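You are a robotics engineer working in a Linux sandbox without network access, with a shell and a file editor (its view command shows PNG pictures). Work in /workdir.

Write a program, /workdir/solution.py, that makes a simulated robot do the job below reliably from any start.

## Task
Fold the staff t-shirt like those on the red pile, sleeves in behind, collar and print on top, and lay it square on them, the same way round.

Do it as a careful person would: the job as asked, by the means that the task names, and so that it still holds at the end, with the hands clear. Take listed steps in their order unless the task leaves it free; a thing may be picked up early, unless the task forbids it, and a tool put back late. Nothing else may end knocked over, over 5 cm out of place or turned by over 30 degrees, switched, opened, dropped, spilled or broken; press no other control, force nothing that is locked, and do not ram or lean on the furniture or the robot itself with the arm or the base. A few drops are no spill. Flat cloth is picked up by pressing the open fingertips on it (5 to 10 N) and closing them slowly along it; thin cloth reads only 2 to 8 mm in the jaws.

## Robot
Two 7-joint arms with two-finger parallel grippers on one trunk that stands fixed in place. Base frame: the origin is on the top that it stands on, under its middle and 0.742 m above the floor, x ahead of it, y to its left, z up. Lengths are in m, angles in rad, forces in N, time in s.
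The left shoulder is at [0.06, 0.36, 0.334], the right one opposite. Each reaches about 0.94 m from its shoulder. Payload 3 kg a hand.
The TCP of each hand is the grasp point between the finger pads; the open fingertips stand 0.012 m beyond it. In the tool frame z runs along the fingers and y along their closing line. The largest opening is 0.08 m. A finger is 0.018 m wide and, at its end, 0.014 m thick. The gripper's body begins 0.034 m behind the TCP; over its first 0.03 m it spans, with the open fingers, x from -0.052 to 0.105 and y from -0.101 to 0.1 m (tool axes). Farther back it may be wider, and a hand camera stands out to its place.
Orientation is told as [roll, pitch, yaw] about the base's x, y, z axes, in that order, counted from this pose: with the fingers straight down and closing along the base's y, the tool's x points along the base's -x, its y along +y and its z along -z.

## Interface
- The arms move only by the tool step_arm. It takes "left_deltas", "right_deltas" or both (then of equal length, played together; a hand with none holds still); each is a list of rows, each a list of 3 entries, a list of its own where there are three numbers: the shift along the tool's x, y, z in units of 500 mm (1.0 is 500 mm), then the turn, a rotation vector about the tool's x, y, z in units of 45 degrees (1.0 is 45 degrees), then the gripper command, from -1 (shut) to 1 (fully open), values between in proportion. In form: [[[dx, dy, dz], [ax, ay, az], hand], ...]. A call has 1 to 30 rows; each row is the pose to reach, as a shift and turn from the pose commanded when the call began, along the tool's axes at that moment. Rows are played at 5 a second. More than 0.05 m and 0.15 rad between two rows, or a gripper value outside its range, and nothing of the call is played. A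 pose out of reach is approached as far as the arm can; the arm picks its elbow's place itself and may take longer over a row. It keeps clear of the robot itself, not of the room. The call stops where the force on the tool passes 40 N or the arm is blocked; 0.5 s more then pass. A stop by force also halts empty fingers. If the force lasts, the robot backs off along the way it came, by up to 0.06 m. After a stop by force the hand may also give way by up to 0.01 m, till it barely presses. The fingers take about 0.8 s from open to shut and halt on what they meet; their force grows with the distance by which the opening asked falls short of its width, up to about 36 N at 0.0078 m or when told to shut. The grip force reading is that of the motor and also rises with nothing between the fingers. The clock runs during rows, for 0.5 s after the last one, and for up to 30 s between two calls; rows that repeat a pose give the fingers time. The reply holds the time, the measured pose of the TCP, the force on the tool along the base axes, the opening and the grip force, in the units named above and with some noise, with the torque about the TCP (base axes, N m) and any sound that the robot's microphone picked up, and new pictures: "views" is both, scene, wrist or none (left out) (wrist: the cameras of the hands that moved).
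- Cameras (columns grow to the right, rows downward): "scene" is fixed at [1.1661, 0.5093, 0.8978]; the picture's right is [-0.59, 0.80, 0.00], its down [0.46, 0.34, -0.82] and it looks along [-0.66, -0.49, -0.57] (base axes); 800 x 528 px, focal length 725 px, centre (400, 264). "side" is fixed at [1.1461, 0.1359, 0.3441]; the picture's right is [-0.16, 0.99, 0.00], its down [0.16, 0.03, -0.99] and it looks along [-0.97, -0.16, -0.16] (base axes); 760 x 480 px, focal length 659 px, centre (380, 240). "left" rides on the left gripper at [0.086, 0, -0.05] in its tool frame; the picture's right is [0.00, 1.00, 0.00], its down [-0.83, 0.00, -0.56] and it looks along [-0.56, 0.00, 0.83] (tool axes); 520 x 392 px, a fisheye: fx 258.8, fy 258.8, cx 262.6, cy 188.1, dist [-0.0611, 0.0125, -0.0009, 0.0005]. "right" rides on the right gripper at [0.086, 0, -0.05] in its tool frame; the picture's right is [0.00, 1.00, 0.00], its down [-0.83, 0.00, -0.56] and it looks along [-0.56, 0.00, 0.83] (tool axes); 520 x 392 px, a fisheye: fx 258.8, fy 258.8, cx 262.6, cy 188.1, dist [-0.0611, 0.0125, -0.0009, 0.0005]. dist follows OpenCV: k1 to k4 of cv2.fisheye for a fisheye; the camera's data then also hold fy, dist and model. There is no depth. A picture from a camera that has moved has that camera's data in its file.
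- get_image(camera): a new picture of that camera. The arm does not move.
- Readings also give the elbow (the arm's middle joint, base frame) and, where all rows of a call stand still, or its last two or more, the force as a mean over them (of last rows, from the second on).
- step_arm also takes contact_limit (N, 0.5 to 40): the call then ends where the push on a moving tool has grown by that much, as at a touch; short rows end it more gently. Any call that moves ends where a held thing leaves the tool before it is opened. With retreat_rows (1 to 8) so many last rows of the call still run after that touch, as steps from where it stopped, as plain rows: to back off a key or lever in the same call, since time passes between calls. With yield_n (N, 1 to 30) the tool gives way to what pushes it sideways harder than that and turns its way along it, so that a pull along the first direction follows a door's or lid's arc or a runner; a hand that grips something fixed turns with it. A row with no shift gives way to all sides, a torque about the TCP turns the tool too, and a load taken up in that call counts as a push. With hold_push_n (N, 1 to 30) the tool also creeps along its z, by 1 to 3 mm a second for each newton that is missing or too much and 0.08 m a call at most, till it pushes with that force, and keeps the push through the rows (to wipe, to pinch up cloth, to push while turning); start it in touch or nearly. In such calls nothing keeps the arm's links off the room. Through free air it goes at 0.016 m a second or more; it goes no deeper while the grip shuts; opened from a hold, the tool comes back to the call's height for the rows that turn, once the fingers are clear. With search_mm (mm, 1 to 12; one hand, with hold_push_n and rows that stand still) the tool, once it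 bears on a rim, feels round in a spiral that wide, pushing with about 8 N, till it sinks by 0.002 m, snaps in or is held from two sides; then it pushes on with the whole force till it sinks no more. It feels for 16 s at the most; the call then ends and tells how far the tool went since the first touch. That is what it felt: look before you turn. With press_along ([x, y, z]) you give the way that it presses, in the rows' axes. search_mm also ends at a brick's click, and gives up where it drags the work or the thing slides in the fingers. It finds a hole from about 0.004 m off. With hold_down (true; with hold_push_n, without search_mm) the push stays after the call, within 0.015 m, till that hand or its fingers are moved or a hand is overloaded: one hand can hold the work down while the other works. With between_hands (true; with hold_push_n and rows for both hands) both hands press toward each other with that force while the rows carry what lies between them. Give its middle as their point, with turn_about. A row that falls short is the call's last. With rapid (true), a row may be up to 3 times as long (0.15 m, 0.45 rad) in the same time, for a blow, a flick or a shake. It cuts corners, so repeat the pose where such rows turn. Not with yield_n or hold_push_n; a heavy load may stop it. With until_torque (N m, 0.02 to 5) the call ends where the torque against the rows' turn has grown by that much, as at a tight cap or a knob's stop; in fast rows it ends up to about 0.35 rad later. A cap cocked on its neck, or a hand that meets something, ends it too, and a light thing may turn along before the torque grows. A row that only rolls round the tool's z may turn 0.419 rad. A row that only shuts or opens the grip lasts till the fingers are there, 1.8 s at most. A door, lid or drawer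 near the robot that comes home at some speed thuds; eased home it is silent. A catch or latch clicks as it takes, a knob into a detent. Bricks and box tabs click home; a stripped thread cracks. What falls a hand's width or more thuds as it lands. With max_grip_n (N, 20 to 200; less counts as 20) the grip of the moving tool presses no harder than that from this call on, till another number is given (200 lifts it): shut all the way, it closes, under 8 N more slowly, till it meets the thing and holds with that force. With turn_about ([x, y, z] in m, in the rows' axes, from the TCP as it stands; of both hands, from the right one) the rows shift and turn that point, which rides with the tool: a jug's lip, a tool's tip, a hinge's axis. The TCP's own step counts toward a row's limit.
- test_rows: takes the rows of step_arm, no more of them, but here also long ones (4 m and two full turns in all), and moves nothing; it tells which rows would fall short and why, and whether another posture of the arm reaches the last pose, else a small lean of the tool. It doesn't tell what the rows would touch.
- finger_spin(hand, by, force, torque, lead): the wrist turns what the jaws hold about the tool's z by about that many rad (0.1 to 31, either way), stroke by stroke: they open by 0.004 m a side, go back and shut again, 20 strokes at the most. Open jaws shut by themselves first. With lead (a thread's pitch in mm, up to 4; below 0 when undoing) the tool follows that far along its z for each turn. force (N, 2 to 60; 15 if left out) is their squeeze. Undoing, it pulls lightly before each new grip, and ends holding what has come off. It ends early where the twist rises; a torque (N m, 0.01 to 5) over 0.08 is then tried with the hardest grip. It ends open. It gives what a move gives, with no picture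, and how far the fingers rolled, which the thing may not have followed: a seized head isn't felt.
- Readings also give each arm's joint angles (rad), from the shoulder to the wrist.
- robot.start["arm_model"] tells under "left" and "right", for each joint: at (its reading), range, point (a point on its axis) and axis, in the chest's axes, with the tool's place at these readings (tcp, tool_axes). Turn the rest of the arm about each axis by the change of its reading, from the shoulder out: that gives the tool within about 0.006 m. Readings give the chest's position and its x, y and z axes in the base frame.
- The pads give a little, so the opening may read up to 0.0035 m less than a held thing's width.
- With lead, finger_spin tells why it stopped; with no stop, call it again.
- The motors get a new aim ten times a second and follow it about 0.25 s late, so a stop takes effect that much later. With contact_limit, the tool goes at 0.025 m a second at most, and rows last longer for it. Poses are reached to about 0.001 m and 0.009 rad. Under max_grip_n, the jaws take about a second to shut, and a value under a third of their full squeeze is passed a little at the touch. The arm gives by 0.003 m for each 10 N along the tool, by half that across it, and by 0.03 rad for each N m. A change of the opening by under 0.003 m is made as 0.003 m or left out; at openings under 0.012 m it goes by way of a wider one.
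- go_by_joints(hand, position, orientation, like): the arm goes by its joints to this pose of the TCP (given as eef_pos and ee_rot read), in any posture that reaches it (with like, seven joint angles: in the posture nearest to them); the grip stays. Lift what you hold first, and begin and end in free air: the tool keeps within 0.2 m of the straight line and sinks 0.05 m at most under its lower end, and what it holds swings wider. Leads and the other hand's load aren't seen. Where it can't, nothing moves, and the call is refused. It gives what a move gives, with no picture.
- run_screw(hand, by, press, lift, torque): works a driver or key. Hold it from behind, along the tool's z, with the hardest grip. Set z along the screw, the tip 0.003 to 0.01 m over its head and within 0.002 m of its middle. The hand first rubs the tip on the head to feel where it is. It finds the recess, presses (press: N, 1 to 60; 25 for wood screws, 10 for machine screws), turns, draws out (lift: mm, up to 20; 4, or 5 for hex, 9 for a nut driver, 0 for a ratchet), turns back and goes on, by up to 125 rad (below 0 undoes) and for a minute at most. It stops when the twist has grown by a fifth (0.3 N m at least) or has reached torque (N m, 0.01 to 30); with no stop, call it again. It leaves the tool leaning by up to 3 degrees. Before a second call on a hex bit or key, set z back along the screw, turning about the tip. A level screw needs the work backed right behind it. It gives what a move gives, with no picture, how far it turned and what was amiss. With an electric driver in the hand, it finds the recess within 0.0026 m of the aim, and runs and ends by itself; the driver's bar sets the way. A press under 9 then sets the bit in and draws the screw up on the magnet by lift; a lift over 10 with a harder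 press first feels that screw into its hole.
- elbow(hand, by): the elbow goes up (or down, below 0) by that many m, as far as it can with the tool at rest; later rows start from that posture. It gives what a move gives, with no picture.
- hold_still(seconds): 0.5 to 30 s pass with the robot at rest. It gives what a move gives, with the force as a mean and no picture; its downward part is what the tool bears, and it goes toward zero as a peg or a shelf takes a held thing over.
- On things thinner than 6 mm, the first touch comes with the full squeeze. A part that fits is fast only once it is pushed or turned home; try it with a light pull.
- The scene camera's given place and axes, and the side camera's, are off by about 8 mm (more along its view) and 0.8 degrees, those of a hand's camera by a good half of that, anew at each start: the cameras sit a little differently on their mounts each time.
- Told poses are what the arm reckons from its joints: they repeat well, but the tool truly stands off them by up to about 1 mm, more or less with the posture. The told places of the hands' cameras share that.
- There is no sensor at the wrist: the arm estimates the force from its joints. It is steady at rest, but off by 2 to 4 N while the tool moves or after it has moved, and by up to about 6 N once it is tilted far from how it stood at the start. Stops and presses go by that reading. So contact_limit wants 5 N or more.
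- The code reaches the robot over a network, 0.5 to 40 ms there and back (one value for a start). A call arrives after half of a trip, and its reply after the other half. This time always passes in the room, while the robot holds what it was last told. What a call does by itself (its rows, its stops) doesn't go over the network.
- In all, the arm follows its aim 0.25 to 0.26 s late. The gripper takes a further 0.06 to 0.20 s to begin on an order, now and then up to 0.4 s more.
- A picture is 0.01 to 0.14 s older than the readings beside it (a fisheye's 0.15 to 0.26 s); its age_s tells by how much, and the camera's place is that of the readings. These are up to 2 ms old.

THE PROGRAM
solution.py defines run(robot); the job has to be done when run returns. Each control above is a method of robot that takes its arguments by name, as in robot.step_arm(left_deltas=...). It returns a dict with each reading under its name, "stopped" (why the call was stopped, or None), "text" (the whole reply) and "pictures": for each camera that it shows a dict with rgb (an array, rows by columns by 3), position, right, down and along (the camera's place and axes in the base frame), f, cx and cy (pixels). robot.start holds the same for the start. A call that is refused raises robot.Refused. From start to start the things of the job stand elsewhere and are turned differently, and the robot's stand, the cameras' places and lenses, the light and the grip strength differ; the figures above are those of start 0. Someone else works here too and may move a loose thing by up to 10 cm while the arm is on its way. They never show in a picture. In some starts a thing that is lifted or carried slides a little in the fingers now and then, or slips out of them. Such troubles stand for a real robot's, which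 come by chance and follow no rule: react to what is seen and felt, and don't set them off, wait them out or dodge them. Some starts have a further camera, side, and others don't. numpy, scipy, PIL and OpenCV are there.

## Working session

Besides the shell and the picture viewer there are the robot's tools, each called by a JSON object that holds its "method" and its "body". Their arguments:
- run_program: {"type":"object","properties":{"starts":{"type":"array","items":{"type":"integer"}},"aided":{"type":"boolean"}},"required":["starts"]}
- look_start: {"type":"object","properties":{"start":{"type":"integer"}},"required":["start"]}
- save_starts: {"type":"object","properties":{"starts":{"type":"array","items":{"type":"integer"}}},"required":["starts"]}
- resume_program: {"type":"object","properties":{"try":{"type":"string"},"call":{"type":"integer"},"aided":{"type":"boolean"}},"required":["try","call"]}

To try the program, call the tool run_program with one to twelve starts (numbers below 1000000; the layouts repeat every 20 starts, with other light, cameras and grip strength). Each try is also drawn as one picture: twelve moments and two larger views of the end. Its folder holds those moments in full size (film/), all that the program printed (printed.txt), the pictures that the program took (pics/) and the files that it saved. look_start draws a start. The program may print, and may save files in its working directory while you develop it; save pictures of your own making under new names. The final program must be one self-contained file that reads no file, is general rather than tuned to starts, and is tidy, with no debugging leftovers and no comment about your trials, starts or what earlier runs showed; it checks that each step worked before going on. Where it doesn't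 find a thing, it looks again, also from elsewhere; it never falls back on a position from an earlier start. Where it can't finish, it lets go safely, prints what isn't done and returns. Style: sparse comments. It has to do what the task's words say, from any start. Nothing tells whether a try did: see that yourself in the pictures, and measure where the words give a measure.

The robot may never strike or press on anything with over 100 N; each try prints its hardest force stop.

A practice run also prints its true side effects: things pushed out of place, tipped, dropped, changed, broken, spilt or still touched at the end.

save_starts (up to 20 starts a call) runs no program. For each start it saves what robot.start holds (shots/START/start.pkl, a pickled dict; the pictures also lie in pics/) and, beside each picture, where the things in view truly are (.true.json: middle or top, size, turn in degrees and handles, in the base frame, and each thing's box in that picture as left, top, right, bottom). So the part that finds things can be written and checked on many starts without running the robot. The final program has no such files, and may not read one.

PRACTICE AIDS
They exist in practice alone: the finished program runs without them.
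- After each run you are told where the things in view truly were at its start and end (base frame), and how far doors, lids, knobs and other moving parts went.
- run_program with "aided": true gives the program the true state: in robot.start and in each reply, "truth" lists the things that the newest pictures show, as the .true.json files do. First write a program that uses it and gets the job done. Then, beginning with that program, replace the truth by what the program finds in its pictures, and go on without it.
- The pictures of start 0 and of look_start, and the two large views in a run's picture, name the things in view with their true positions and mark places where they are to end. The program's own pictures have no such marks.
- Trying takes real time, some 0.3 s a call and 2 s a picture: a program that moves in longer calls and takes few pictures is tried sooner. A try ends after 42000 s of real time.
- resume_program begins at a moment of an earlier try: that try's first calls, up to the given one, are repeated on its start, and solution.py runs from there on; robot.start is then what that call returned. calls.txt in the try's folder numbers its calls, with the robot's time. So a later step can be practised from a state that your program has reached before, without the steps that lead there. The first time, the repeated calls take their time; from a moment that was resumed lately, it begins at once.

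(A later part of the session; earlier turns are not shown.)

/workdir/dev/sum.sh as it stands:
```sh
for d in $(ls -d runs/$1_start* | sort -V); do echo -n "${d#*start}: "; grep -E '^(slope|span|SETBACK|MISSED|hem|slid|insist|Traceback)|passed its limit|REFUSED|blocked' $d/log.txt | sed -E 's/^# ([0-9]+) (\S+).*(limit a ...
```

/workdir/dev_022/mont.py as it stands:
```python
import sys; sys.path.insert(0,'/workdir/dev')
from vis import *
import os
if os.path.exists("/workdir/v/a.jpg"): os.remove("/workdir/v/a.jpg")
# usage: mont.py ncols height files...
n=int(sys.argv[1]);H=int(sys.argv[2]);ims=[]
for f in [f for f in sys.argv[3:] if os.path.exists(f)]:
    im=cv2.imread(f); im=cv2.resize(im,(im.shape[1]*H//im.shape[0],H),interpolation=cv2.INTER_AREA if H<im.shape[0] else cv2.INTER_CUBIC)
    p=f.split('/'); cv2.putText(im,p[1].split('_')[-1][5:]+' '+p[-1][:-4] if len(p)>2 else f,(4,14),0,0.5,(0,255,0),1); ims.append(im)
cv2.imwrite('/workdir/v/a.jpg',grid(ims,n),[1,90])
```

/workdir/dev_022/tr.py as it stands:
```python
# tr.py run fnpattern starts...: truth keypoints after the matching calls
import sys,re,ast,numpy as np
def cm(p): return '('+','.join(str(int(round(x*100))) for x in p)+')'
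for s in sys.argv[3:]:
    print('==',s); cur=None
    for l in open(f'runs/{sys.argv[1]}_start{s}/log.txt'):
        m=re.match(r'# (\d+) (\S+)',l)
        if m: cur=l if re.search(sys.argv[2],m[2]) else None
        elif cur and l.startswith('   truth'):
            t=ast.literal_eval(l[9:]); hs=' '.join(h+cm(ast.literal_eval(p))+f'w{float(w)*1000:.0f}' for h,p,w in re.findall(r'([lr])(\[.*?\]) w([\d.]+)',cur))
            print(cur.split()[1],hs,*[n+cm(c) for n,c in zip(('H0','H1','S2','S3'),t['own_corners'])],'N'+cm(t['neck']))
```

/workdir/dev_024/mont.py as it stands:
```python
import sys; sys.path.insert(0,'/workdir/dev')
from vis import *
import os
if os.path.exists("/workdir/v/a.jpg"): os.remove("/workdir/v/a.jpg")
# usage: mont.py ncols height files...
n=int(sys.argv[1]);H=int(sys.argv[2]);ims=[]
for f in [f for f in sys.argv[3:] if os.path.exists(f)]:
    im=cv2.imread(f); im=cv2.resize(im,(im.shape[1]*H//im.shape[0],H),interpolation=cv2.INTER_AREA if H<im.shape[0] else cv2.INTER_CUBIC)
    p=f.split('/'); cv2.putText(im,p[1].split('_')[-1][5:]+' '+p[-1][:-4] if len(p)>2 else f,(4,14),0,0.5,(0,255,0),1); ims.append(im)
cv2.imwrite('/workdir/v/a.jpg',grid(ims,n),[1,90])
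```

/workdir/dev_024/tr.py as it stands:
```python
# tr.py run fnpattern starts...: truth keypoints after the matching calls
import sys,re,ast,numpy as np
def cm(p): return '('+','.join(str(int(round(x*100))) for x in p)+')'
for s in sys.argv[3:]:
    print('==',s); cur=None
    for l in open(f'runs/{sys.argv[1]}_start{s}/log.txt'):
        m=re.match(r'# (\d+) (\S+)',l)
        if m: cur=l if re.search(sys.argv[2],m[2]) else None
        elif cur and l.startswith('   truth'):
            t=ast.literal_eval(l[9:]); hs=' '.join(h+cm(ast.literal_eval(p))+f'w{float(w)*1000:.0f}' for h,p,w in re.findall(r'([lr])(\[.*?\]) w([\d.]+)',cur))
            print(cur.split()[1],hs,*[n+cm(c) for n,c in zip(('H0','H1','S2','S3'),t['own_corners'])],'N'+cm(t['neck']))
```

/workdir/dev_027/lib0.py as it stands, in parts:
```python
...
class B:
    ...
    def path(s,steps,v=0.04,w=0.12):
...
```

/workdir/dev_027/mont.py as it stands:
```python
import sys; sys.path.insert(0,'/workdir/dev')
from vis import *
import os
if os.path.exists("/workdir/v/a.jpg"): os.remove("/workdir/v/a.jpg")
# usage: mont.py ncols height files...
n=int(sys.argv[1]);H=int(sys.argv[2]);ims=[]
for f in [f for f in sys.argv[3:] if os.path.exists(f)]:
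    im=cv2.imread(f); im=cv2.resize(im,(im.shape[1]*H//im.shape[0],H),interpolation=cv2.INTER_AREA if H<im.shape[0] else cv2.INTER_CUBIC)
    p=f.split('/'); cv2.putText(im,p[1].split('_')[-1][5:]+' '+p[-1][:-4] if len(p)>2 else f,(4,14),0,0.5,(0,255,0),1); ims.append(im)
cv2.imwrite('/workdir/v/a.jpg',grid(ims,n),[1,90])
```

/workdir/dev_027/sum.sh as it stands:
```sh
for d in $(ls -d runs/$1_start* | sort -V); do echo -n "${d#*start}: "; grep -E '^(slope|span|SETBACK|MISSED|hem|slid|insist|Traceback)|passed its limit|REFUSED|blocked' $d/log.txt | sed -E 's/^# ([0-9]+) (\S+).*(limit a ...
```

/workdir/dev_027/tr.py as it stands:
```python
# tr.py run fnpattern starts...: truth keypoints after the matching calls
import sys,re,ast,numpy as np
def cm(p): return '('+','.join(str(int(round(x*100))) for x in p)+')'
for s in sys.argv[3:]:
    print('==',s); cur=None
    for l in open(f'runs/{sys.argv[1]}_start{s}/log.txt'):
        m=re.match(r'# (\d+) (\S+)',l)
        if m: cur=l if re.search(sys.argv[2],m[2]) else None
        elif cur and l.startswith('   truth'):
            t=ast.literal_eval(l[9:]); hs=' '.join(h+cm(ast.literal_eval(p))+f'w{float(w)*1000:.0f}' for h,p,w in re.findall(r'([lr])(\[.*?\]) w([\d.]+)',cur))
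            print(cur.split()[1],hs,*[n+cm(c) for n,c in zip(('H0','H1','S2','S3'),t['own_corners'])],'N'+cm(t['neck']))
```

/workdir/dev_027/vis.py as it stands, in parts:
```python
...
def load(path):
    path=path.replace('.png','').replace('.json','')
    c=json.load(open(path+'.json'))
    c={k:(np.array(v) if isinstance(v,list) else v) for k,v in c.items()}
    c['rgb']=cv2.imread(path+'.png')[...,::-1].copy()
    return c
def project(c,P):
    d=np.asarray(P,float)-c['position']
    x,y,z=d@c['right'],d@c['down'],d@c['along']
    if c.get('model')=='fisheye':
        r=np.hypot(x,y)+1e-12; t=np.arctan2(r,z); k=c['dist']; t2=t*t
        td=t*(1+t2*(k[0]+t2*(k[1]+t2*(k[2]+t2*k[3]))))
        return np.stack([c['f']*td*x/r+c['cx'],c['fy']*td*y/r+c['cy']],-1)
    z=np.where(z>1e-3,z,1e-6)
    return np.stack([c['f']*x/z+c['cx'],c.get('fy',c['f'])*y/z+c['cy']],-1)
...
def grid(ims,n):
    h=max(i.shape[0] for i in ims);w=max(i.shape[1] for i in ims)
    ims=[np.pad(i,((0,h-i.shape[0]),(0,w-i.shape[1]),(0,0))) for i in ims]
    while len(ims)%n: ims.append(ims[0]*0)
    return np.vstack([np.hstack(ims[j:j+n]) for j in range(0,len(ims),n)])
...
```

```bash
cd /workdir; sh dev/sum.sh 028 | cut -c1-330; grep -E '^# (1[0-9]) ' runs/028_start137/log.txt | cut -c1-300; python3 dev/tr.py 028 'spread|release|collar|photo' 106 | tail -12;  grep -E '^(spread|neck|collar|slope|sleeve|brink)' runs/028_start106/log.txt; python3 dev/fin.py 028 end; python3 dev/end.py 028
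```

```text
97: slid [.0, .004, -.226] [-.003, .031, 9.668];span .7096;slope .4163;hem [.052, .242];[.0, .0];[.0031, .0144];.007;[.0062, .0097];[.011, .011, -.0035, .0165];slid [-.018, -.002, -1.279] [-.018, -.002, -1.279];
100: span .7021;slope .4209;hem [.04, .219];[.0, .0];[.0034, .0127];.001;[.0033, .0093];[.017, .005, -.0025, .0215];
104: span .7072;slope .4152;MISSED left;hem [.062, .238];[.0, .0];[.0081, .0134];.007;[.0038, .0076];[.02, .014, .0025, .0185];
105: slid [.008, .008, -1.166] [-.001, .055, 15.055];span .6925;slope .4414;hem [.081, .189];[.009, .001];[.0126, .001];.008;[.0138, .0079];[.019, .007, -.0025, .0125];slid [-.018, .007, -2.89] [-.018, .007, -2.89];
106: span .7105;slope .8475;
   SB 0 the collar does not lie open;
   SB 1 the collar does not lie open;
   SB 2 the shirt is not in view;
107: slid [.004, .004, -.725] [.002, .024, 6.343];span .6985;slope .4221;hem [.071, .244];[.0, .0];[.0219, .0121];.011;MISSED right;[.0242, .0065];[.017, .008, .0025, .0175];slid [-.015, .003, -.165] [-.015, .003, -.165];
110: slid [.004, .005, -.978] [.001, .028, 7.018];span .691;slope .4396;hem [.062, .199];[.0, .0];[.0185, .0013];.011;[.0216, .0106];[.016, .015, .0035, .0165];slid [-.016, -.001, -.828] [-.016, -.001, -.828];
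111: span .7024;slope .4388;hem [.057, .256];[.0, .0];[.0055, .0217];.01;[.0209, .0236];[.022, .008, -.0085, .0225];
   SB 0 FORCED the shirt sticks out over the pile;span .437;span .7464;
   SB 1 the shirt did not spread out;!!128 pinch/touch limit at 46 N;span .6123;span .7521;
   SB 2 the shirt did not spread out;
112: span .7026;slope .4354;hem [.063, .243];[.0, .0];[.0015, .0134];.002;
   SB 0 FORCED the halved shirt is not as long as the pile;span .4464;span .7163;slope .3191;!!88 go_by_joints REFUSED;hem [.042, .225];[.0, .0];[.0014, .0179];.004;[.0042, .0011];[.014, .002, .0305, .0105];
118: slid [.004, .003, -1.091] [.003, .02, 4.965];span .6965;slope .4737;!!34 go_by_joints REFUSED;hem [.059, .218];[.0, .0];[.0009, .0087];.011;[.001, .0003];[.021, .02, .0095, .0225];slid [-.01, .005, .083] [-.01, .005, .083];
125: slid [.004, .009, -1.576] [-.005, .054, 14.549];span .6914;slope .4518;hem [.062, .213];[.0, .0];[.0027, .0073];.001;[.0, .0082];[.025, .006, .0165, .0165];slid [-.017, .002, .072] [-.017, .002, .072];
137: 
   SB 0 a pose was out of reach;
   SB 1 a pose was out of reach;
   SB 2 a pose was out of reach;
# 10 pinch_tip/pinch t 33.6 l[0.537, -0.017, 0.145] w0.0799   
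# 11 pinch_tip/pinch t 34.9 l[0.536, -0.017, 0.037] w0.0599   
# 12 pinch/touch t 37.3 l[0.537, -0.016, 0.01] w0.0599  stopped in row 9 (left hand): the force on the tool changed by as much as was asked; the commanded pose now lies on the row's line, as far along as the tool got 
# 13 pinch/set_jaws t 39.8 l[0.536, -0.017, 0.01] w0.0048 ['scene', 'left']  
# 14 hang/look t 40.6 r[0.36, -0.69, 0.36] w0.0799   
# 15 take_diagonal/hang t 46.8 l[0.377, 0.001, 1.039] w0.0041   
# 16 fetch_pile/push_pile t 50.0 r[0.835, -0.442, 0.178] w0.0799   
# 17 fetch_pile/push_pile t 51.9 r[0.835, -0.44, 0.102] w0.0244   ['right hand out of reach, approached as far as the arm can: row 3 (row 3: the arm is stretched; short by 0.005 m and 0.017 rad)']
# 18 fetch_pile/push_pile t 52.8 r[0.833, -0.439, 0.095] w0.0244   ['right hand out of reach, approached as far as the arm can: row 2 (row 2: the arm is stretched; short by 0.008 m and 0.0 rad)']
# 19 fetch_pile/push_pile t 53.7 r[0.832, -0.439, 0.086] w0.0244   ['right hand out of reach, approached as far as the arm can: row 2 (row 2: the arm is stretched; short by 0.009 m and 0.0 rad)']
20 l(50,52,4)w4 r(39,-12,39)w4 H0(39,-14,37) H1(44,3,16) S2(50,53,3) S3(52,8,13) N(43,20,2)
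21 r(52,-16,9)w4 H0(52,-19,7) H1(49,4,2) S2(50,53,3) S3(60,8,-6) N(43,23,0)
22 r(52,-16,9)w80 H0(54,-20,6) H1(49,4,2) S2(50,53,3) S3(60,8,-6) N(43,23,0)
23 r(32,22,39)w80 H0(53,-19,4) H1(49,4,2) S2(50,53,3) S3(60,8,-6) N(43,23,0)
24 l(51,51,4)w4 H0(53,-19,4) H1(49,4,2) S2(51,53,3) S3(60,7,-6) N(43,23,0)
25 l(59,50,2)w16 H0(53,-19,4) H1(49,4,2) S2(42,35,-18) S3(60,6,-7) N(43,24,0)
26 l(59,50,2)w80 H0(80,15,-67) H1(67,12,-69) S2(54,17,-74) S3(65,-2,-74) N(69,11,-74)
27 l(39,25,37)w80 r(36,-69,36)w80 H0(79,16,-74) H1(68,15,-68) S2(54,17,-74) S3(65,-2,-74) N(69,11,-74)
30 l(39,25,37)w80 r(36,-69,36)w80 H0(79,16,-74) H1(68,15,-68) S2(54,17,-74) S3(65,-2,-74) N(69,11,-74)
32 l(55,29,50)w80 r(44,-11,54)w80 H0(79,16,-74) H1(68,15,-68) S2(54,17,-74) S3(65,-2,-74) N(69,11,-74)
33 l(39,66,50)w80 r(50,-52,54)w80 H0(79,16,-74) H1(68,15,-68) S2(54,17,-74) S3(65,-2,-74) N(69,11,-74)
34 l(65,19,50)w80 r(34,-17,54)w80 H0(79,16,-74) H1(68,15,-68) S2(54,17,-74) S3(65,-2,-74) N(69,11,-74)
brink 0.1916 0.0667
spread [0.29, 0.3, -0.002] -10.0 0.7109 [0.3121, -0.4482] [0.3061, -0.4185]
collar 2.8104
neck [0.4201, 0.2174, -0.002] -5.327 [0.1432, -0.0184] [0.4573, 0.4183, 0.0] [0.4554, 0.054, 0.0]
slope 0.8475
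sleeve 0.2506 -0.0129 0.3055
106 IndexError('list index out of range')
137 IndexError('list index out of range')
97 (-15.7, 14.7,1.3) (-16.4,-14.1,0.2) ( 17.3,-12.1,2.4) ( 18.2, 11.9,1.6) N (-16.8,  0.4,0.1) C (  1.0,  0.0,1.0) top 3.4
      H0(-12.0,  0.3,0.1) H1(-10.9,  5.4,0.2) S2( -4.6, -4.5,1.5) S3( -7.0,  4.1,0.6)
100 (-14.1, 13.9,0.2) (-17.2,-11.6,1.6) ( 17.6,-11.1,1.7) ( 17.4, 12.7,2.1) N (-16.3, -1.2,0.2) C (  1.2,  0.6,1.3) top 3.7
      H0(-12.0,  0.8,1.2) H1( -9.2,  6.7,1.1) S2( -3.8, -3.4,1.8) S3( -5.1,  5.2,0.1)
104 (-15.2, 15.3,0.8) (-16.9,-13.3,0.1) ( 16.6,-12.9,1.7) ( 17.8, 13.7,2.2) N (-17.4,  1.1,0.2) C (  0.9,  0.4,1.1) top 3.8
      H0(-11.9, -1.4,0.2) H1( -9.3,  4.2,1.3) S2( -4.5, -0.6,2.4) S3( -5.1,  4.0,1.0)
105 (-14.8, 14.7,1.6) (-16.9,-13.0,0.8) ( 15.8,-10.7,3.2) ( 17.4, 12.7,2.1) N (-16.5, -1.4,0.2) C (  0.8,  0.8,1.3) top 4.4
      H0(-11.6,  2.4,1.3) H1(-10.0,  6.0,0.5) S2( -5.7, -1.3,1.8) S3( -6.1,  2.1,0.1)
107 (-16.8, 12.8,0.6) (-16.6,-14.3,0.8) ( 16.4,-11.4,1.6) ( 17.2, 13.2,2.3) N (-17.8,  0.8,0.1) C (  0.5,  0.7,1.1) top 4.1
      H0(-10.0,  2.1,0.1) H1( -9.4,  4.6,1.5) S2( -6.9, -1.0,1.8) S3( -7.0,  5.1,0.1)
110 (-14.4, 16.1,2.1) (-16.5,-15.0,-0.0) ( 16.6,-13.3,1.8) ( 17.3, 13.3,1.8) N (-18.0, -0.8,0.2) C (  0.8,  0.8,1.1) top 4.1
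      H0( -9.7,  0.6,0.2) H1( -8.7,  5.0,0.2) S2( -2.6, 11.7,0.8) S3( -5.2,  3.4,0.1)
111 (-14.8, 15.0,0.3) (-19.1,-13.0,0.7) ( 14.3,-14.0,1.8) ( 16.3, 13.8,2.4) N (-17.8,  0.7,0.1) C ( -0.2,  0.5,1.0) top 3.8
      H0(-14.7, -1.2,0.1) H1( -8.9,  5.4,0.7) S2( -2.7, -2.2,0.7) S3( -9.2,  6.6,0.1)
112 (-15.8, 14.9,0.8) (-14.8,-12.7,0.7) ( 19.3,-11.5,1.8) ( 17.6, 13.9,0.5) N (-16.1,  0.5,0.1) C (  2.4,  0.9,1.1) top 3.7
      H0( -7.0,  0.4,0.8) H1(-11.9,  8.2,1.2) S2( -5.4,  1.1,1.4) S3( -0.5,  6.1,-0.0)
118 (-15.0, 14.4,1.8) (-19.5, -8.4,-0.3) ( 17.6,-11.3,2.0) ( 18.2, 12.4,1.7) N (-17.0, -1.0,0.2) C (  1.3,  0.4,1.3) top 4.2
      H0( -9.8,  1.4,1.2) H1( -9.7,  6.1,0.6) S2( -5.0, -2.0,2.5) S3( -2.8,  0.6,0.1)
125 (-15.2, 15.0,0.2) (-15.5,-13.6,1.0) ( 18.2, -9.6,1.8) ( 17.5, 13.5,1.2) N (-16.5, -0.3,0.2) C (  1.5,  0.9,1.1) top 4.2
      H0( -9.0,  0.7,0.1) H1(-10.2,  7.0,0.5) S2( -8.1, -2.1,1.0) S3( -2.9,  6.0,0.1)
```

View /workdir/v/a.jpg

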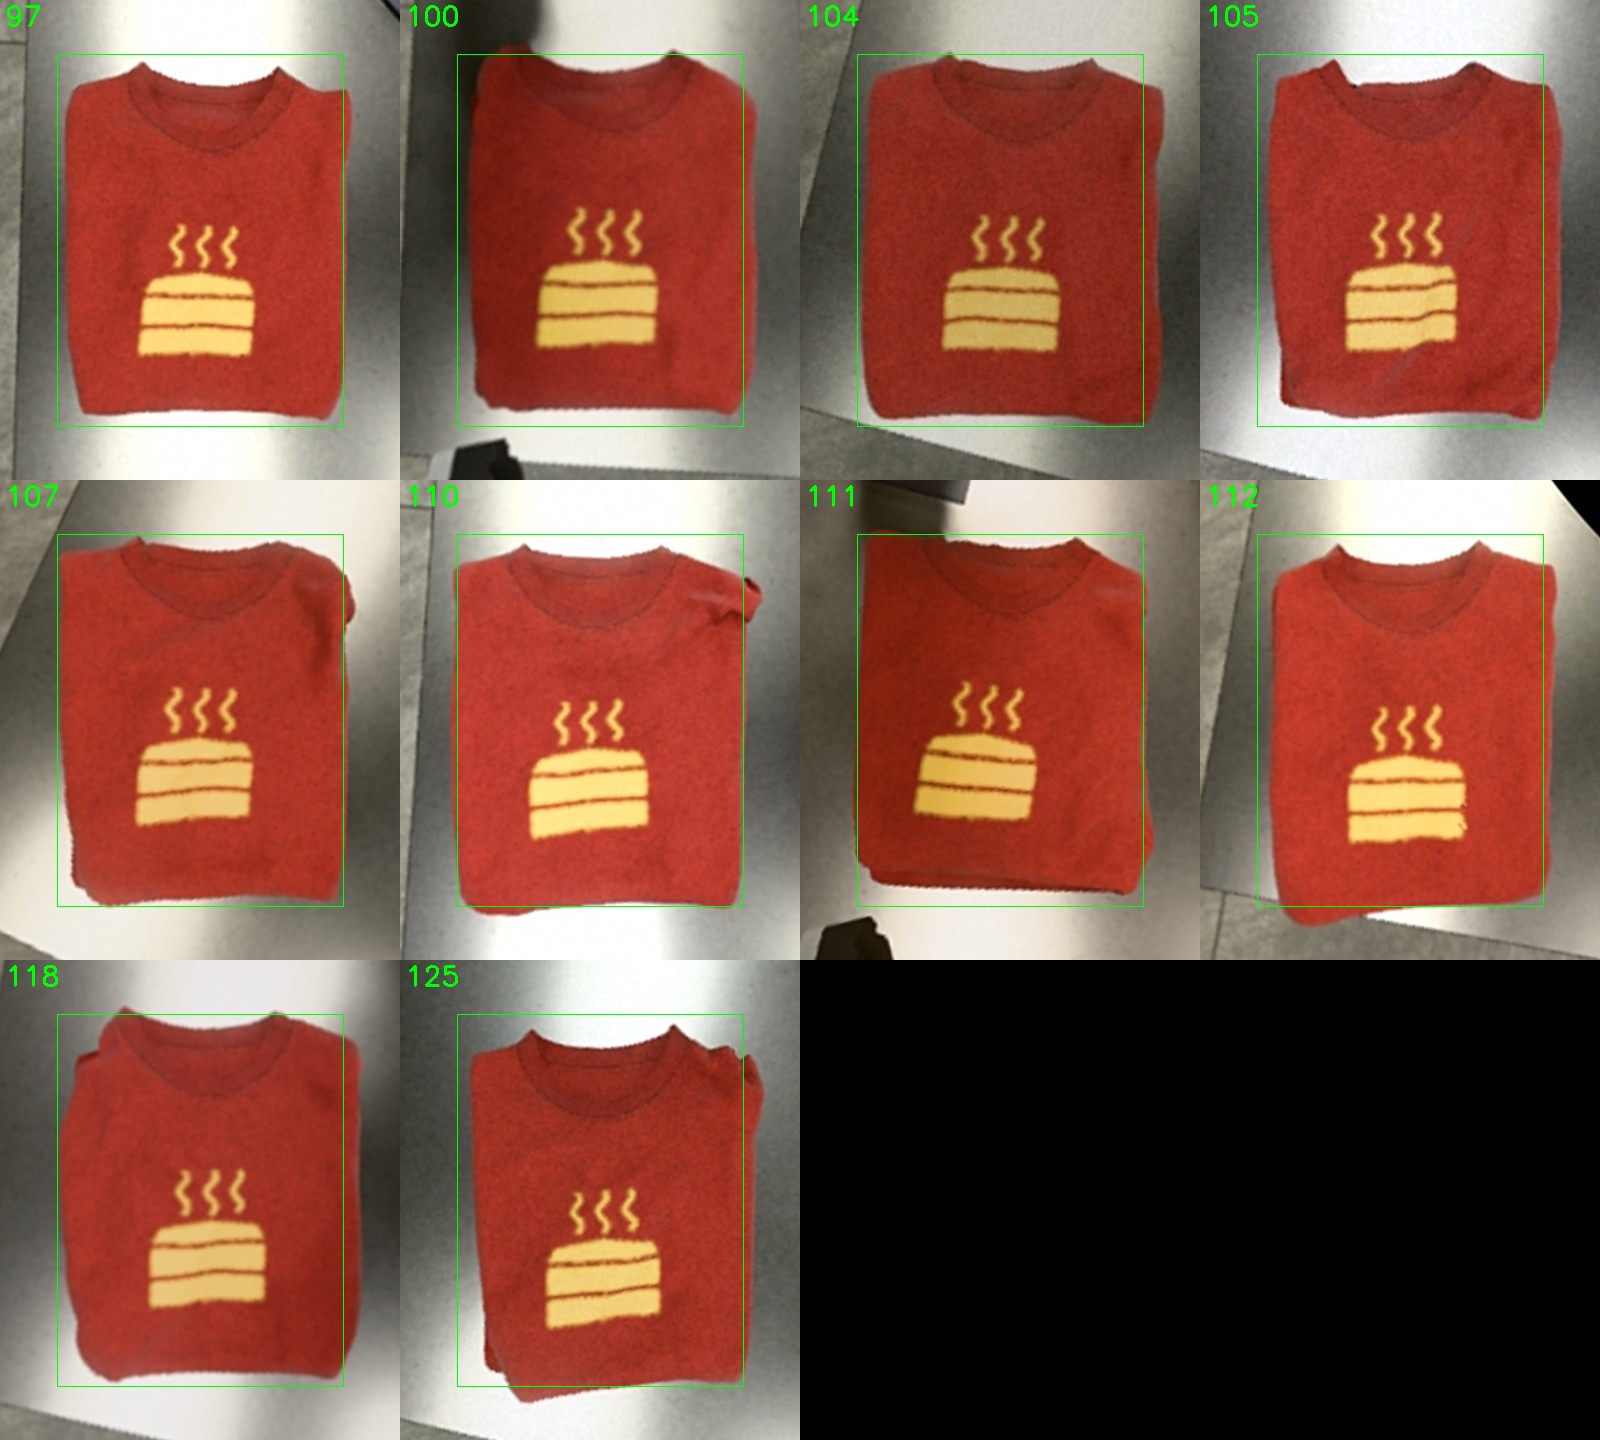

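```bash
cd /workdir && d=runs/028_start106; python3 dev/tr.py 028 'pinch|hang|take_lowest|spread' 106 | sed -n '4,14p'; grep -E '^# (1[7-9]|2[0-2]) ' $d/log.txt | cut -c1-250; grep -E '^(pinch|corner)' $d/log.txt; echo; for r in 028 027; do for s in $(ls -d runs/${r}_start* | sed 's/.*start//'); do python3 dev/tr.py $r 'take_diagonal/hang' $s | head -2 | tr '\n' ' '; grep -m1 '^neck' runs/${r}_start$s/log.txt | cut -d' ' -f5-7; done; done; python3 dev/mont.py 4 330 $d/c010_scene.png $d/c013_scene.png $d/c020_scene.png $d/c023_right.png
```

```text
9 l(26,15,1)w60 H0(36,22,0) H1(41,12,0) S2(25,17,1) S3(43,21,0) N(39,1,0)
10 l(26,15,1)w4 H0(36,22,0) H1(41,12,0) S2(24,16,1) S3(43,21,0) N(39,1,0)
11 r(36,-69,36)w80 H0(36,22,0) H1(41,12,0) S2(24,16,1) S3(43,21,0) N(39,1,0)
12 l(38,0,104)w4 H0(44,3,31) H1(40,-4,53) S2(37,-2,104) S3(38,-6,42) N(32,6,76)
13 r(39,-23,33)w80 H0(43,8,31) H1(42,0,52) S2(37,-2,103) S3(41,-2,41) N(30,1,76)
14 r(57,-12,33)w80 H0(43,7,31) H1(42,-1,52) S2(37,-2,103) S3(40,-3,41) N(30,2,76)
15 r(49,-20,33)w80 H0(43,8,31) H1(42,-1,52) S2(37,-2,103) S3(40,-2,41) N(30,2,76)
16 r(42,7,34)w80 H0(41,9,31) H1(42,0,52) S2(37,-2,103) S3(41,-1,41) N(30,2,76)
17 r(42,7,34)w4 H0(41,9,31) H1(42,0,52) S2(37,-2,103) S3(41,-2,41) N(30,2,76)
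18 l(24,51,31)w4 r(12,-12,66)w4 H0(12,-15,64) H1(11,2,46) S2(24,52,30) S3(21,8,41) N(13,20,30)
19 l(24,51,31)w4 H0(12,-15,64) H1(13,3,44) S2(24,53,30) S3(22,8,40) N(14,20,30)
# 17 take_lowest/set_jaws t 46.2 r[0.418, 0.073, 0.336] w0.0036 ['scene', 'right']  
# 18 fold_shirt/spread t 52.6 l[0.235, 0.512, 0.308] w0.0042 r[0.124, -0.122, 0.661] w0.0036   
# 19 spread/raise_elbows t 54.2 l[0.236, 0.513, 0.309] w0.0042   ['left hand out of reach, approached as far as the arm can: row 1']
# 20 fold_shirt/spread t 56.8 l[0.5, 0.517, 0.039] w0.0042 r[0.388, -0.116, 0.391] w0.0036 ['scene']  
# 21 fold_shirt/spread t 60.1 r[0.517, -0.164, 0.089] w0.0036   
# 22 spread/set_jaws t 61.5 r[0.517, -0.164, 0.089] w0.08   
pinch {'left': ([0.258, 0.153, -0.005], -0.33, -0.18, 0.4, 0.0)}
corner [0.4243, 0.0661, 0.31]

== 100 12 l(38,3,98)w5 H0(48,-4,26) H1(37,-2,47) S2(36,2,98) S3(35,-2,35) N(45,8,69) -30.3758 [-0.024, -0.0153]
== 104 13 l(38,0,104)w4 H0(47,-1,31) H1(36,-4,53) S2(36,-1,103) S3(35,-1,41) N(41,10,74) -9.1373 [-0.0423, -0.0146]
== 105 12 l(38,0,104)w5 H0(41,-6,32) H1(36,4,54) S2(37,-1,104) S3(35,6,43) N(47,5,76) -6.1459 [-0.029, -0.0105]
== 106 12 l(38,0,104)w4 H0(44,3,31) H1(40,-4,53) S2(37,-2,104) S3(38,-6,42) N(32,6,76) -5.327 [0.1432, -0.0184]
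== 107 13 l(38,0,104)w5 H0(49,1,32) H1(37,0,53) S2(37,0,103) S3(34,0,42) N(43,10,76) -1.9137 [-0.0287, -0.0068]
== 110 12 l(38,0,104)w6 H0(46,-1,32) H1(37,2,54) S2(37,-1,103) S3(36,3,43) N(47,6,76) -7.1984 [-0.0294, 0.0012]
== 111 12 l(38,0,104)w4 H0(44,-10,32) H1(32,-2,54) S2(39,0,104) S3(32,-3,41) N(45,2,74) -26.6572 [-0.037, 0.0089]
== 112 12 l(38,0,104)w5 H0(48,-4,31) H1(45,-6,53) S2(37,-1,104) S3(42,-5,42) N(38,8,76) -0.64 [-0.0288, -0.0142]
== 118 12 l(38,0,104)w6 H0(44,-4,32) H1(35,0,54) S2(38,-1,103) S3(34,1,42) N(46,6,75) -27.1121 [-0.0366, -0.0046]
== 125 12 l(38,0,104)w5 H0(42,0,32) H1(36,0,54) S2(38,-2,103) S3(33,2,43) N(45,8,76) -5.6934 [-0.0249, -0.0043]
== 137 15 l(38,0,104)w4 H0(46,3,31) H1(35,-1,53) S2(37,-1,103) S3(34,1,40) N(43,7,74) == 97 12 l(38,0,104)w4 H0(44,1,30) H1(34,-2,52) S2(37,-2,103) S3(32,-2,40) N(43,6,74) -8.3741 [-0.0387, -0.0273]
== 117 12 l(38,1,104)w4 H0(45,5,30) H1(35,-2,52) S2(36,0,103) S3(33,0,40) N(42,8,74) -10.8873 [-0.0435, -0.0137]
== 61 12 l(38,0,104)w4 H0(42,4,32) H1(37,-5,54) S2(38,-1,104) S3(34,-3,43) N(43,7,76) -37.2467 [-0.006, -0.0105]
== 62 12 l(38,0,104)w6 H0(48,2,33) H1(36,0,54) S2(37,-1,103) S3(35,1,43) N(46,7,76) -11.2735 [-0.0346, -0.0106]
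== 63 12 l(38,0,104)w4 H0(47,7,33) H1(43,1,54) S2(39,-2,103) S3(41,2,42) N(32,1,77) -35.3107 [-0.0195, -0.0101]
== 65 12 l(38,0,104)w5 H0(44,-4,32) H1(36,0,54) S2(38,-2,103) S3(33,2,43) N(44,8,77) -1.952 [-0.0355, -0.0026]
== 67 14 l(38,0,104)w4 H0(48,1,31) H1(35,-1,53) S2(36,-1,104) S3(35,2,41) N(46,8,75) -1.8731 [-0.0346, -0.0128]
== 68 13 l(38,0,101)w5 H0(48,-3,28) H1(36,-3,50) S2(38,-1,100) S3(36,-2,38) N(46,5,72) -37.0504 [-0.0282, -0.0176]
== 69 12 l(38,0,104)w6 H0(47,2,33) H1(37,0,55) S2(38,-2,103) S3(35,0,43) N(45,8,77) -38.8074 [-0.0178, 0.0033]
== 70 12 l(38,0,104)w4 H0(48,-1,32) H1(43,-3,54) S2(38,-1,104) S3(38,-1,42) N(45,8,76) -9.6449 [-0.0304, -0.0128]
== 75 12 l(38,0,104)w4 H0(47,2,31) H1(44,-3,53) S2(38,-1,104) S3(41,-3,41) N(32,-1,75) -30.4282 [-0.032, -0.0198]
== 77 12 l(37,0,104)w4 H0(46,3,30) H1(37,-2,52) S2(36,-1,103) S3(34,2,40) N(45,7,74) -10.8469 [-0.0476, -0.0143]
== 78 12 l(38,0,104)w5 H0(49,2,32) H1(38,-1,54) S2(37,-1,103) S3(37,1,42) N(47,6,76) -26.9973 [-0.0211, -0.0063]
```

View /workdir/v/a.jpg

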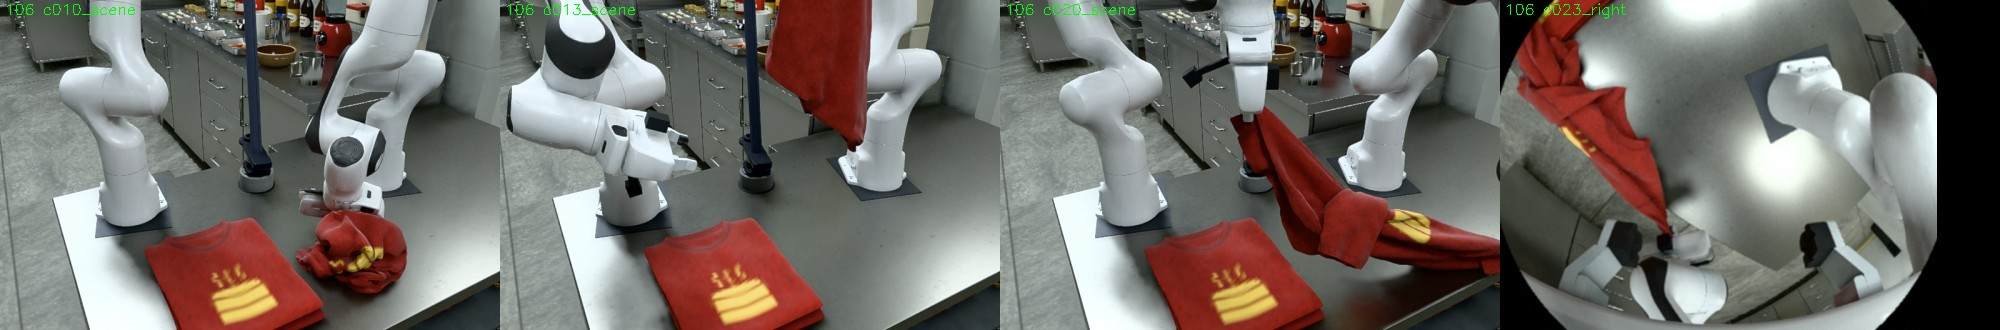

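```bash
cd /workdir
for r in 027 028; do for d in runs/${r}_start*; do echo -n "${d#*start}:$(grep '^collar' $d/log.txt | cut -c8-11 | tr '\n' ' ') "; done; done; echo; for s in 105 107 110 111 118 125; do grep -m1 '^crease' runs/028_start$s/log.txt | cut -d']' -f2-; grep -m1 '^horn' runs/028_start$s/log.txt; python3 dev/tr.py 028 'fold_shirt/halve|halve/set' $s | sed -n '3p;5p;7p'; done;  python3 dev/fin.py 028 half 105 107 110 111 118 125;  python3 -c "
import cv2; i=cv2.imread('v/a.jpg'); cv2.imwrite('v/a.jpg',cv2.resize(i,None,fx=.85,fy=.85))"
```

```text
117:0.87 0.82  61:0.85 0.51  62:0.67 0.60 3.0 1.98 3.0 3.0  63:0.57 0.41  65:0.75 0.71 0.62 0.81  67:0.71 0.69  68:0.65 0.48  69:0.65 0.58  70:0.63 0.54  75:0.70 0.62 1.85 1.82 1.25 1.37  77:0.91 0.87  78:0.58 0.56  100:0.59 0.51  104:0.80 0.80  105:0.64 0.50  106:2.81  107:0.63 0.61  110:0.59 0.57  111:0.78 0.70 3.0 3.0  112:0.59 0.51 2.18 2.19  118:0.68 0.69  125:0.56 0.48  137: 97:0.82 0.59  
 0.2274 [0.0148, -0.0093] 0.337 [0.333, 0.32, 0.338] 0.2271
horn [-0.0016, 0.0681] [0.2418, -0.0084]
41 l(17,-1,67)w3 r(36,-35,67)w4 H0(50,-37,9) H1(27,0,6) S2(12,-3,50) S3(38,-38,51) N(23,-21,65)
44 l(25,-4,2)w3 r(44,-38,7)w4 H0(43,-40,4) H1(26,1,1) S2(29,2,0) S3(57,-33,4) N(31,-24,2)
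46 l(25,-4,2)w40 r(44,-37,7)w40 H0(43,-40,4) H1(26,0,1) S2(29,2,0) S3(57,-33,4) N(32,-24,0)
 2.9919 [0.0146, 0.0023] 0.334 [0.305, 0.322, 0.334] 0.2143
horn [-0.0054, 0.0789] [0.2286, 0.0135]
41 l(17,-2,67)w4 r(45,-30,67)w4 H0(52,-23,6) H1(20,5,7) S2(12,-3,50) S3(44,-32,50) N(28,-17,65)
44 l(22,1,3)w4 r(49,-26,7)w4 H0(47,-25,4) H1(20,5,0) S2(23,10,1) S3(58,-18,4) N(32,-14,2)
46 l(22,0,2)w40 r(49,-26,7)w40 H0(47,-25,4) H1(20,5,0) S2(23,10,1) S3(58,-18,4) N(32,-14,0)
 -0.3186 [0.0147, 0.0145] 0.334 [0.298, 0.318, 0.335] 0.222
horn [-0.0009, 0.0921] [0.2366, 0.0133]
42 l(16,-8,67)w4 r(41,-38,67)w4 H0(49,-31,7) H1(22,-4,6) S2(9,-12,50) S3(40,-41,51) N(24,-24,66)
45 l(23,-10,2)w4 r(48,-39,7)w5 H0(45,-35,4) H1(24,-3,0) S2(31,-5,1) S3(60,-32,4) N(31,-26,3)
47 l(23,-10,2)w40 r(47,-39,7)w40 H0(45,-36,4) H1(24,-4,0) S2(31,-5,1) S3(60,-32,4) N(30,-26,0)
 5.017 [0.0151, -0.0165] 0.335 [0.296, 0.311, 0.335] 0.2287
horn [-0.0076, 0.0593] [0.2429, 0.0035]
37 l(24,18,67)w4 r(33,-19,67)w4 H0(41,-20,5) H1(24,21,7) S2(20,18,52) S3(30,-20,51) N(24,-1,66)
40 l(27,20,2)w4 r(37,-18,7)w4 H0(37,-21,4) H1(27,24,0) S2(32,24,0) S3(48,-13,4) N(28,0,3)
42 l(27,20,2)w41 r(37,-17,7)w40 H0(37,-21,4) H1(27,24,0) S2(32,24,0) S3(48,-13,4) N(28,-2,1)
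 1.9691 [0.0053, -0.0162] 0.356 [0.312, 0.348, 0.356] 0.2365
horn [-0.0134, 0.0607] [0.2417, -0.0081]
42 l(15,9,66)w3 r(38,-23,66)w4 H0(47,-24,6) H1(20,11,5) S2(12,14,51) S3(37,-26,50) N(23,-10,64)
45 l(21,9,2)w3 r(43,-23,6)w4 H0(43,-24,3) H1(21,12,0) S2(25,15,0) S3(54,-18,4) N(28,-10,1)
47 l(21,8,2)w40 r(43,-23,6)w40 H0(43,-24,3) H1(21,11,0) S2(25,15,0) S3(54,-18,4) N(29,-12,-1)
 -1.6337 [-0.0005, -0.0005] 0.344 [0.35, 0.336, 0.344] 0.2396
horn [-0.0143, 0.0774] [0.239, -0.0073]
40 l(17,-1,66)w4 r(36,-35,66)w4 H0(47,-26,7) H1(24,1,5) S2(11,-1,51) S3(33,-38,52) N(22,-20,65)
43 l(23,-2,2)w4 r(42,-36,6)w4 H0(43,-30,3) H1(24,1,0) S2(28,-1,0) S3(56,-32,3) N(29,-21,1)
45 l(23,-3,1)w40 r(42,-36,6)w40 H0(43,-30,3) H1(24,1,0) S2(28,-1,0) S3(55,-32,4) N(28,-22,-1)
```

View /workdir/v/a.jpg

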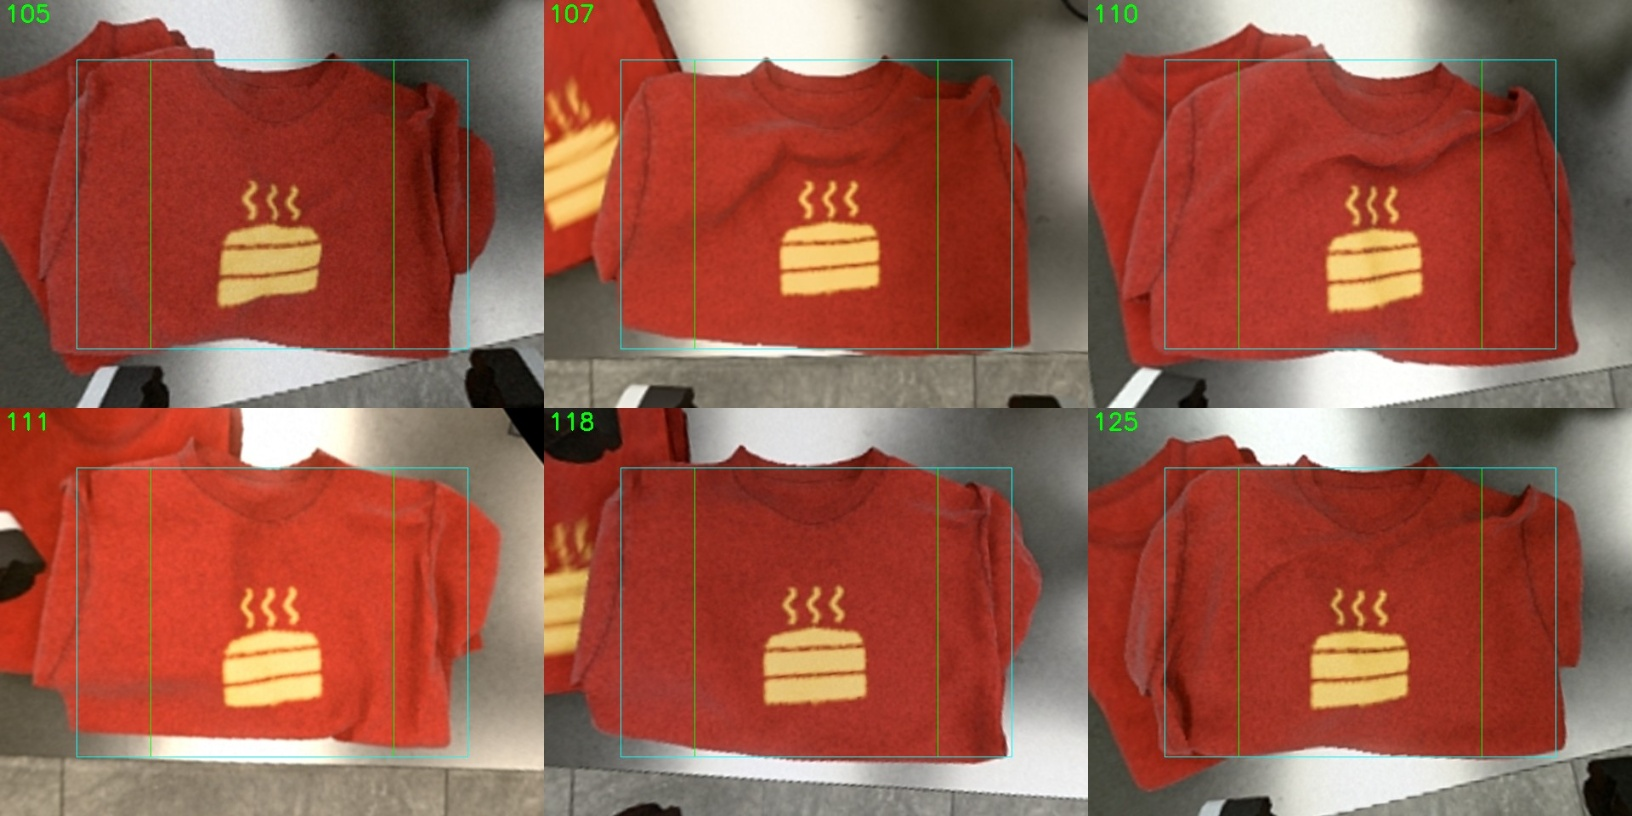

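```bash
cd /workdir && cat > dev/crop.py <<'E'
# crop.py run start:call:cam ... : crop round the true neck
import sys; sys.path.insert(0,'dev')
from vis import *; from pick import *
import os
run=sys.argv[1]; ims=[]; W=float(os.environ.get('W',.33)); KEY=os.environ.get('KEY','neck')
for k in sys.argv[2:]:
    s,n,c=(k+':scene').split(':')[:3]; f=f'runs/{run}_start{s}/c{int(n):03d}_{c}.png'; P=load(f); t=at(f)
    q=(np.array(t[KEY])+t['centre'])/2-P['position']; z=q@P['along']; u=P['cx']+P['f']*(q@P['right'])/z; v=P['cy']+P['f']*(q@P['down'])/z
    k_=W*P['f']/z/270
    im=cv2.warpAffine(P['rgb'],np.array([[k_,0,u-270*k_],[0,k_,v-190*k_]]),(540,380),flags=cv2.WARP_INVERSE_MAP|cv2.INTER_CUBIC)
    cv2.putText(im,k,(5,25),0,.8,(0,255,0),2); ims.append(im)
cv2.imwrite('v/a.jpg',grid(ims,3)[...,::-1],[1,90])
E
python3 dev/crop.py 028 107:44 110:45 111:40 107:41 110:42 111:37; for s in 97 100 104 105 107 110 111 118 125; do echo $s $(grep -m1 flips runs/028_start$s/log.txt | cut -c1-20) $(grep '^pinch' runs/028_start$s/log.txt | sed -n 2p | sed -E 's/\[[^]]*\], //g'); done
```

```text
97 flips {'left': 3.141 pinch {'left': (2.41, 0.0, -0.08, 0.0), 'right': (0.19, 0.12, 0.48, 0.14)}
100 flips {'left': 0, 'r pinch {'left': (-1.04, 0.0, 0.0, 0.0), 'right': (-0.17, 0.0, 0.0, 0.0)}
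104 flips {'left': 3.141 pinch {'left': (2.52, 0.0, -0.16, 0.0), 'right': (0.2, -0.35, 0.6, 0.01)}
105 flips {'left': 0, 'r pinch {'left': (-0.83, 0.0, 0.04, 0.0), 'right': (0.22, -0.35, 0.48, 0.0)}
107 flips {'left': 0, 'r pinch {'left': (-1.23, 0.0, 0.12, 0.0), 'right': (0.29, 0.0, 0.4, 0.0)}
110 flips {'left': 0, 'r pinch {'left': (-1.26, 0.0, 0.12, 0.0), 'right': (0.27, -0.47, 0.44, 0.01)}
111 flips {'left': 0, 'r pinch {'left': (-1.08, 0.0, 0.0, 0.0), 'right': (-0.02, 0.0, 0.0, 0.0)}
118 flips {'left': 0, 'r pinch {'left': (-0.92, 0.0, 0.0, 0.0), 'right': (0.0, -0.35, 0.24, 0.01)}
125 flips {'left': 0, 'r pinch {'left': (-1.07, 0.0, 0.12, 0.0), 'right': (0.28, -0.47, 0.36, 0.01)}
```

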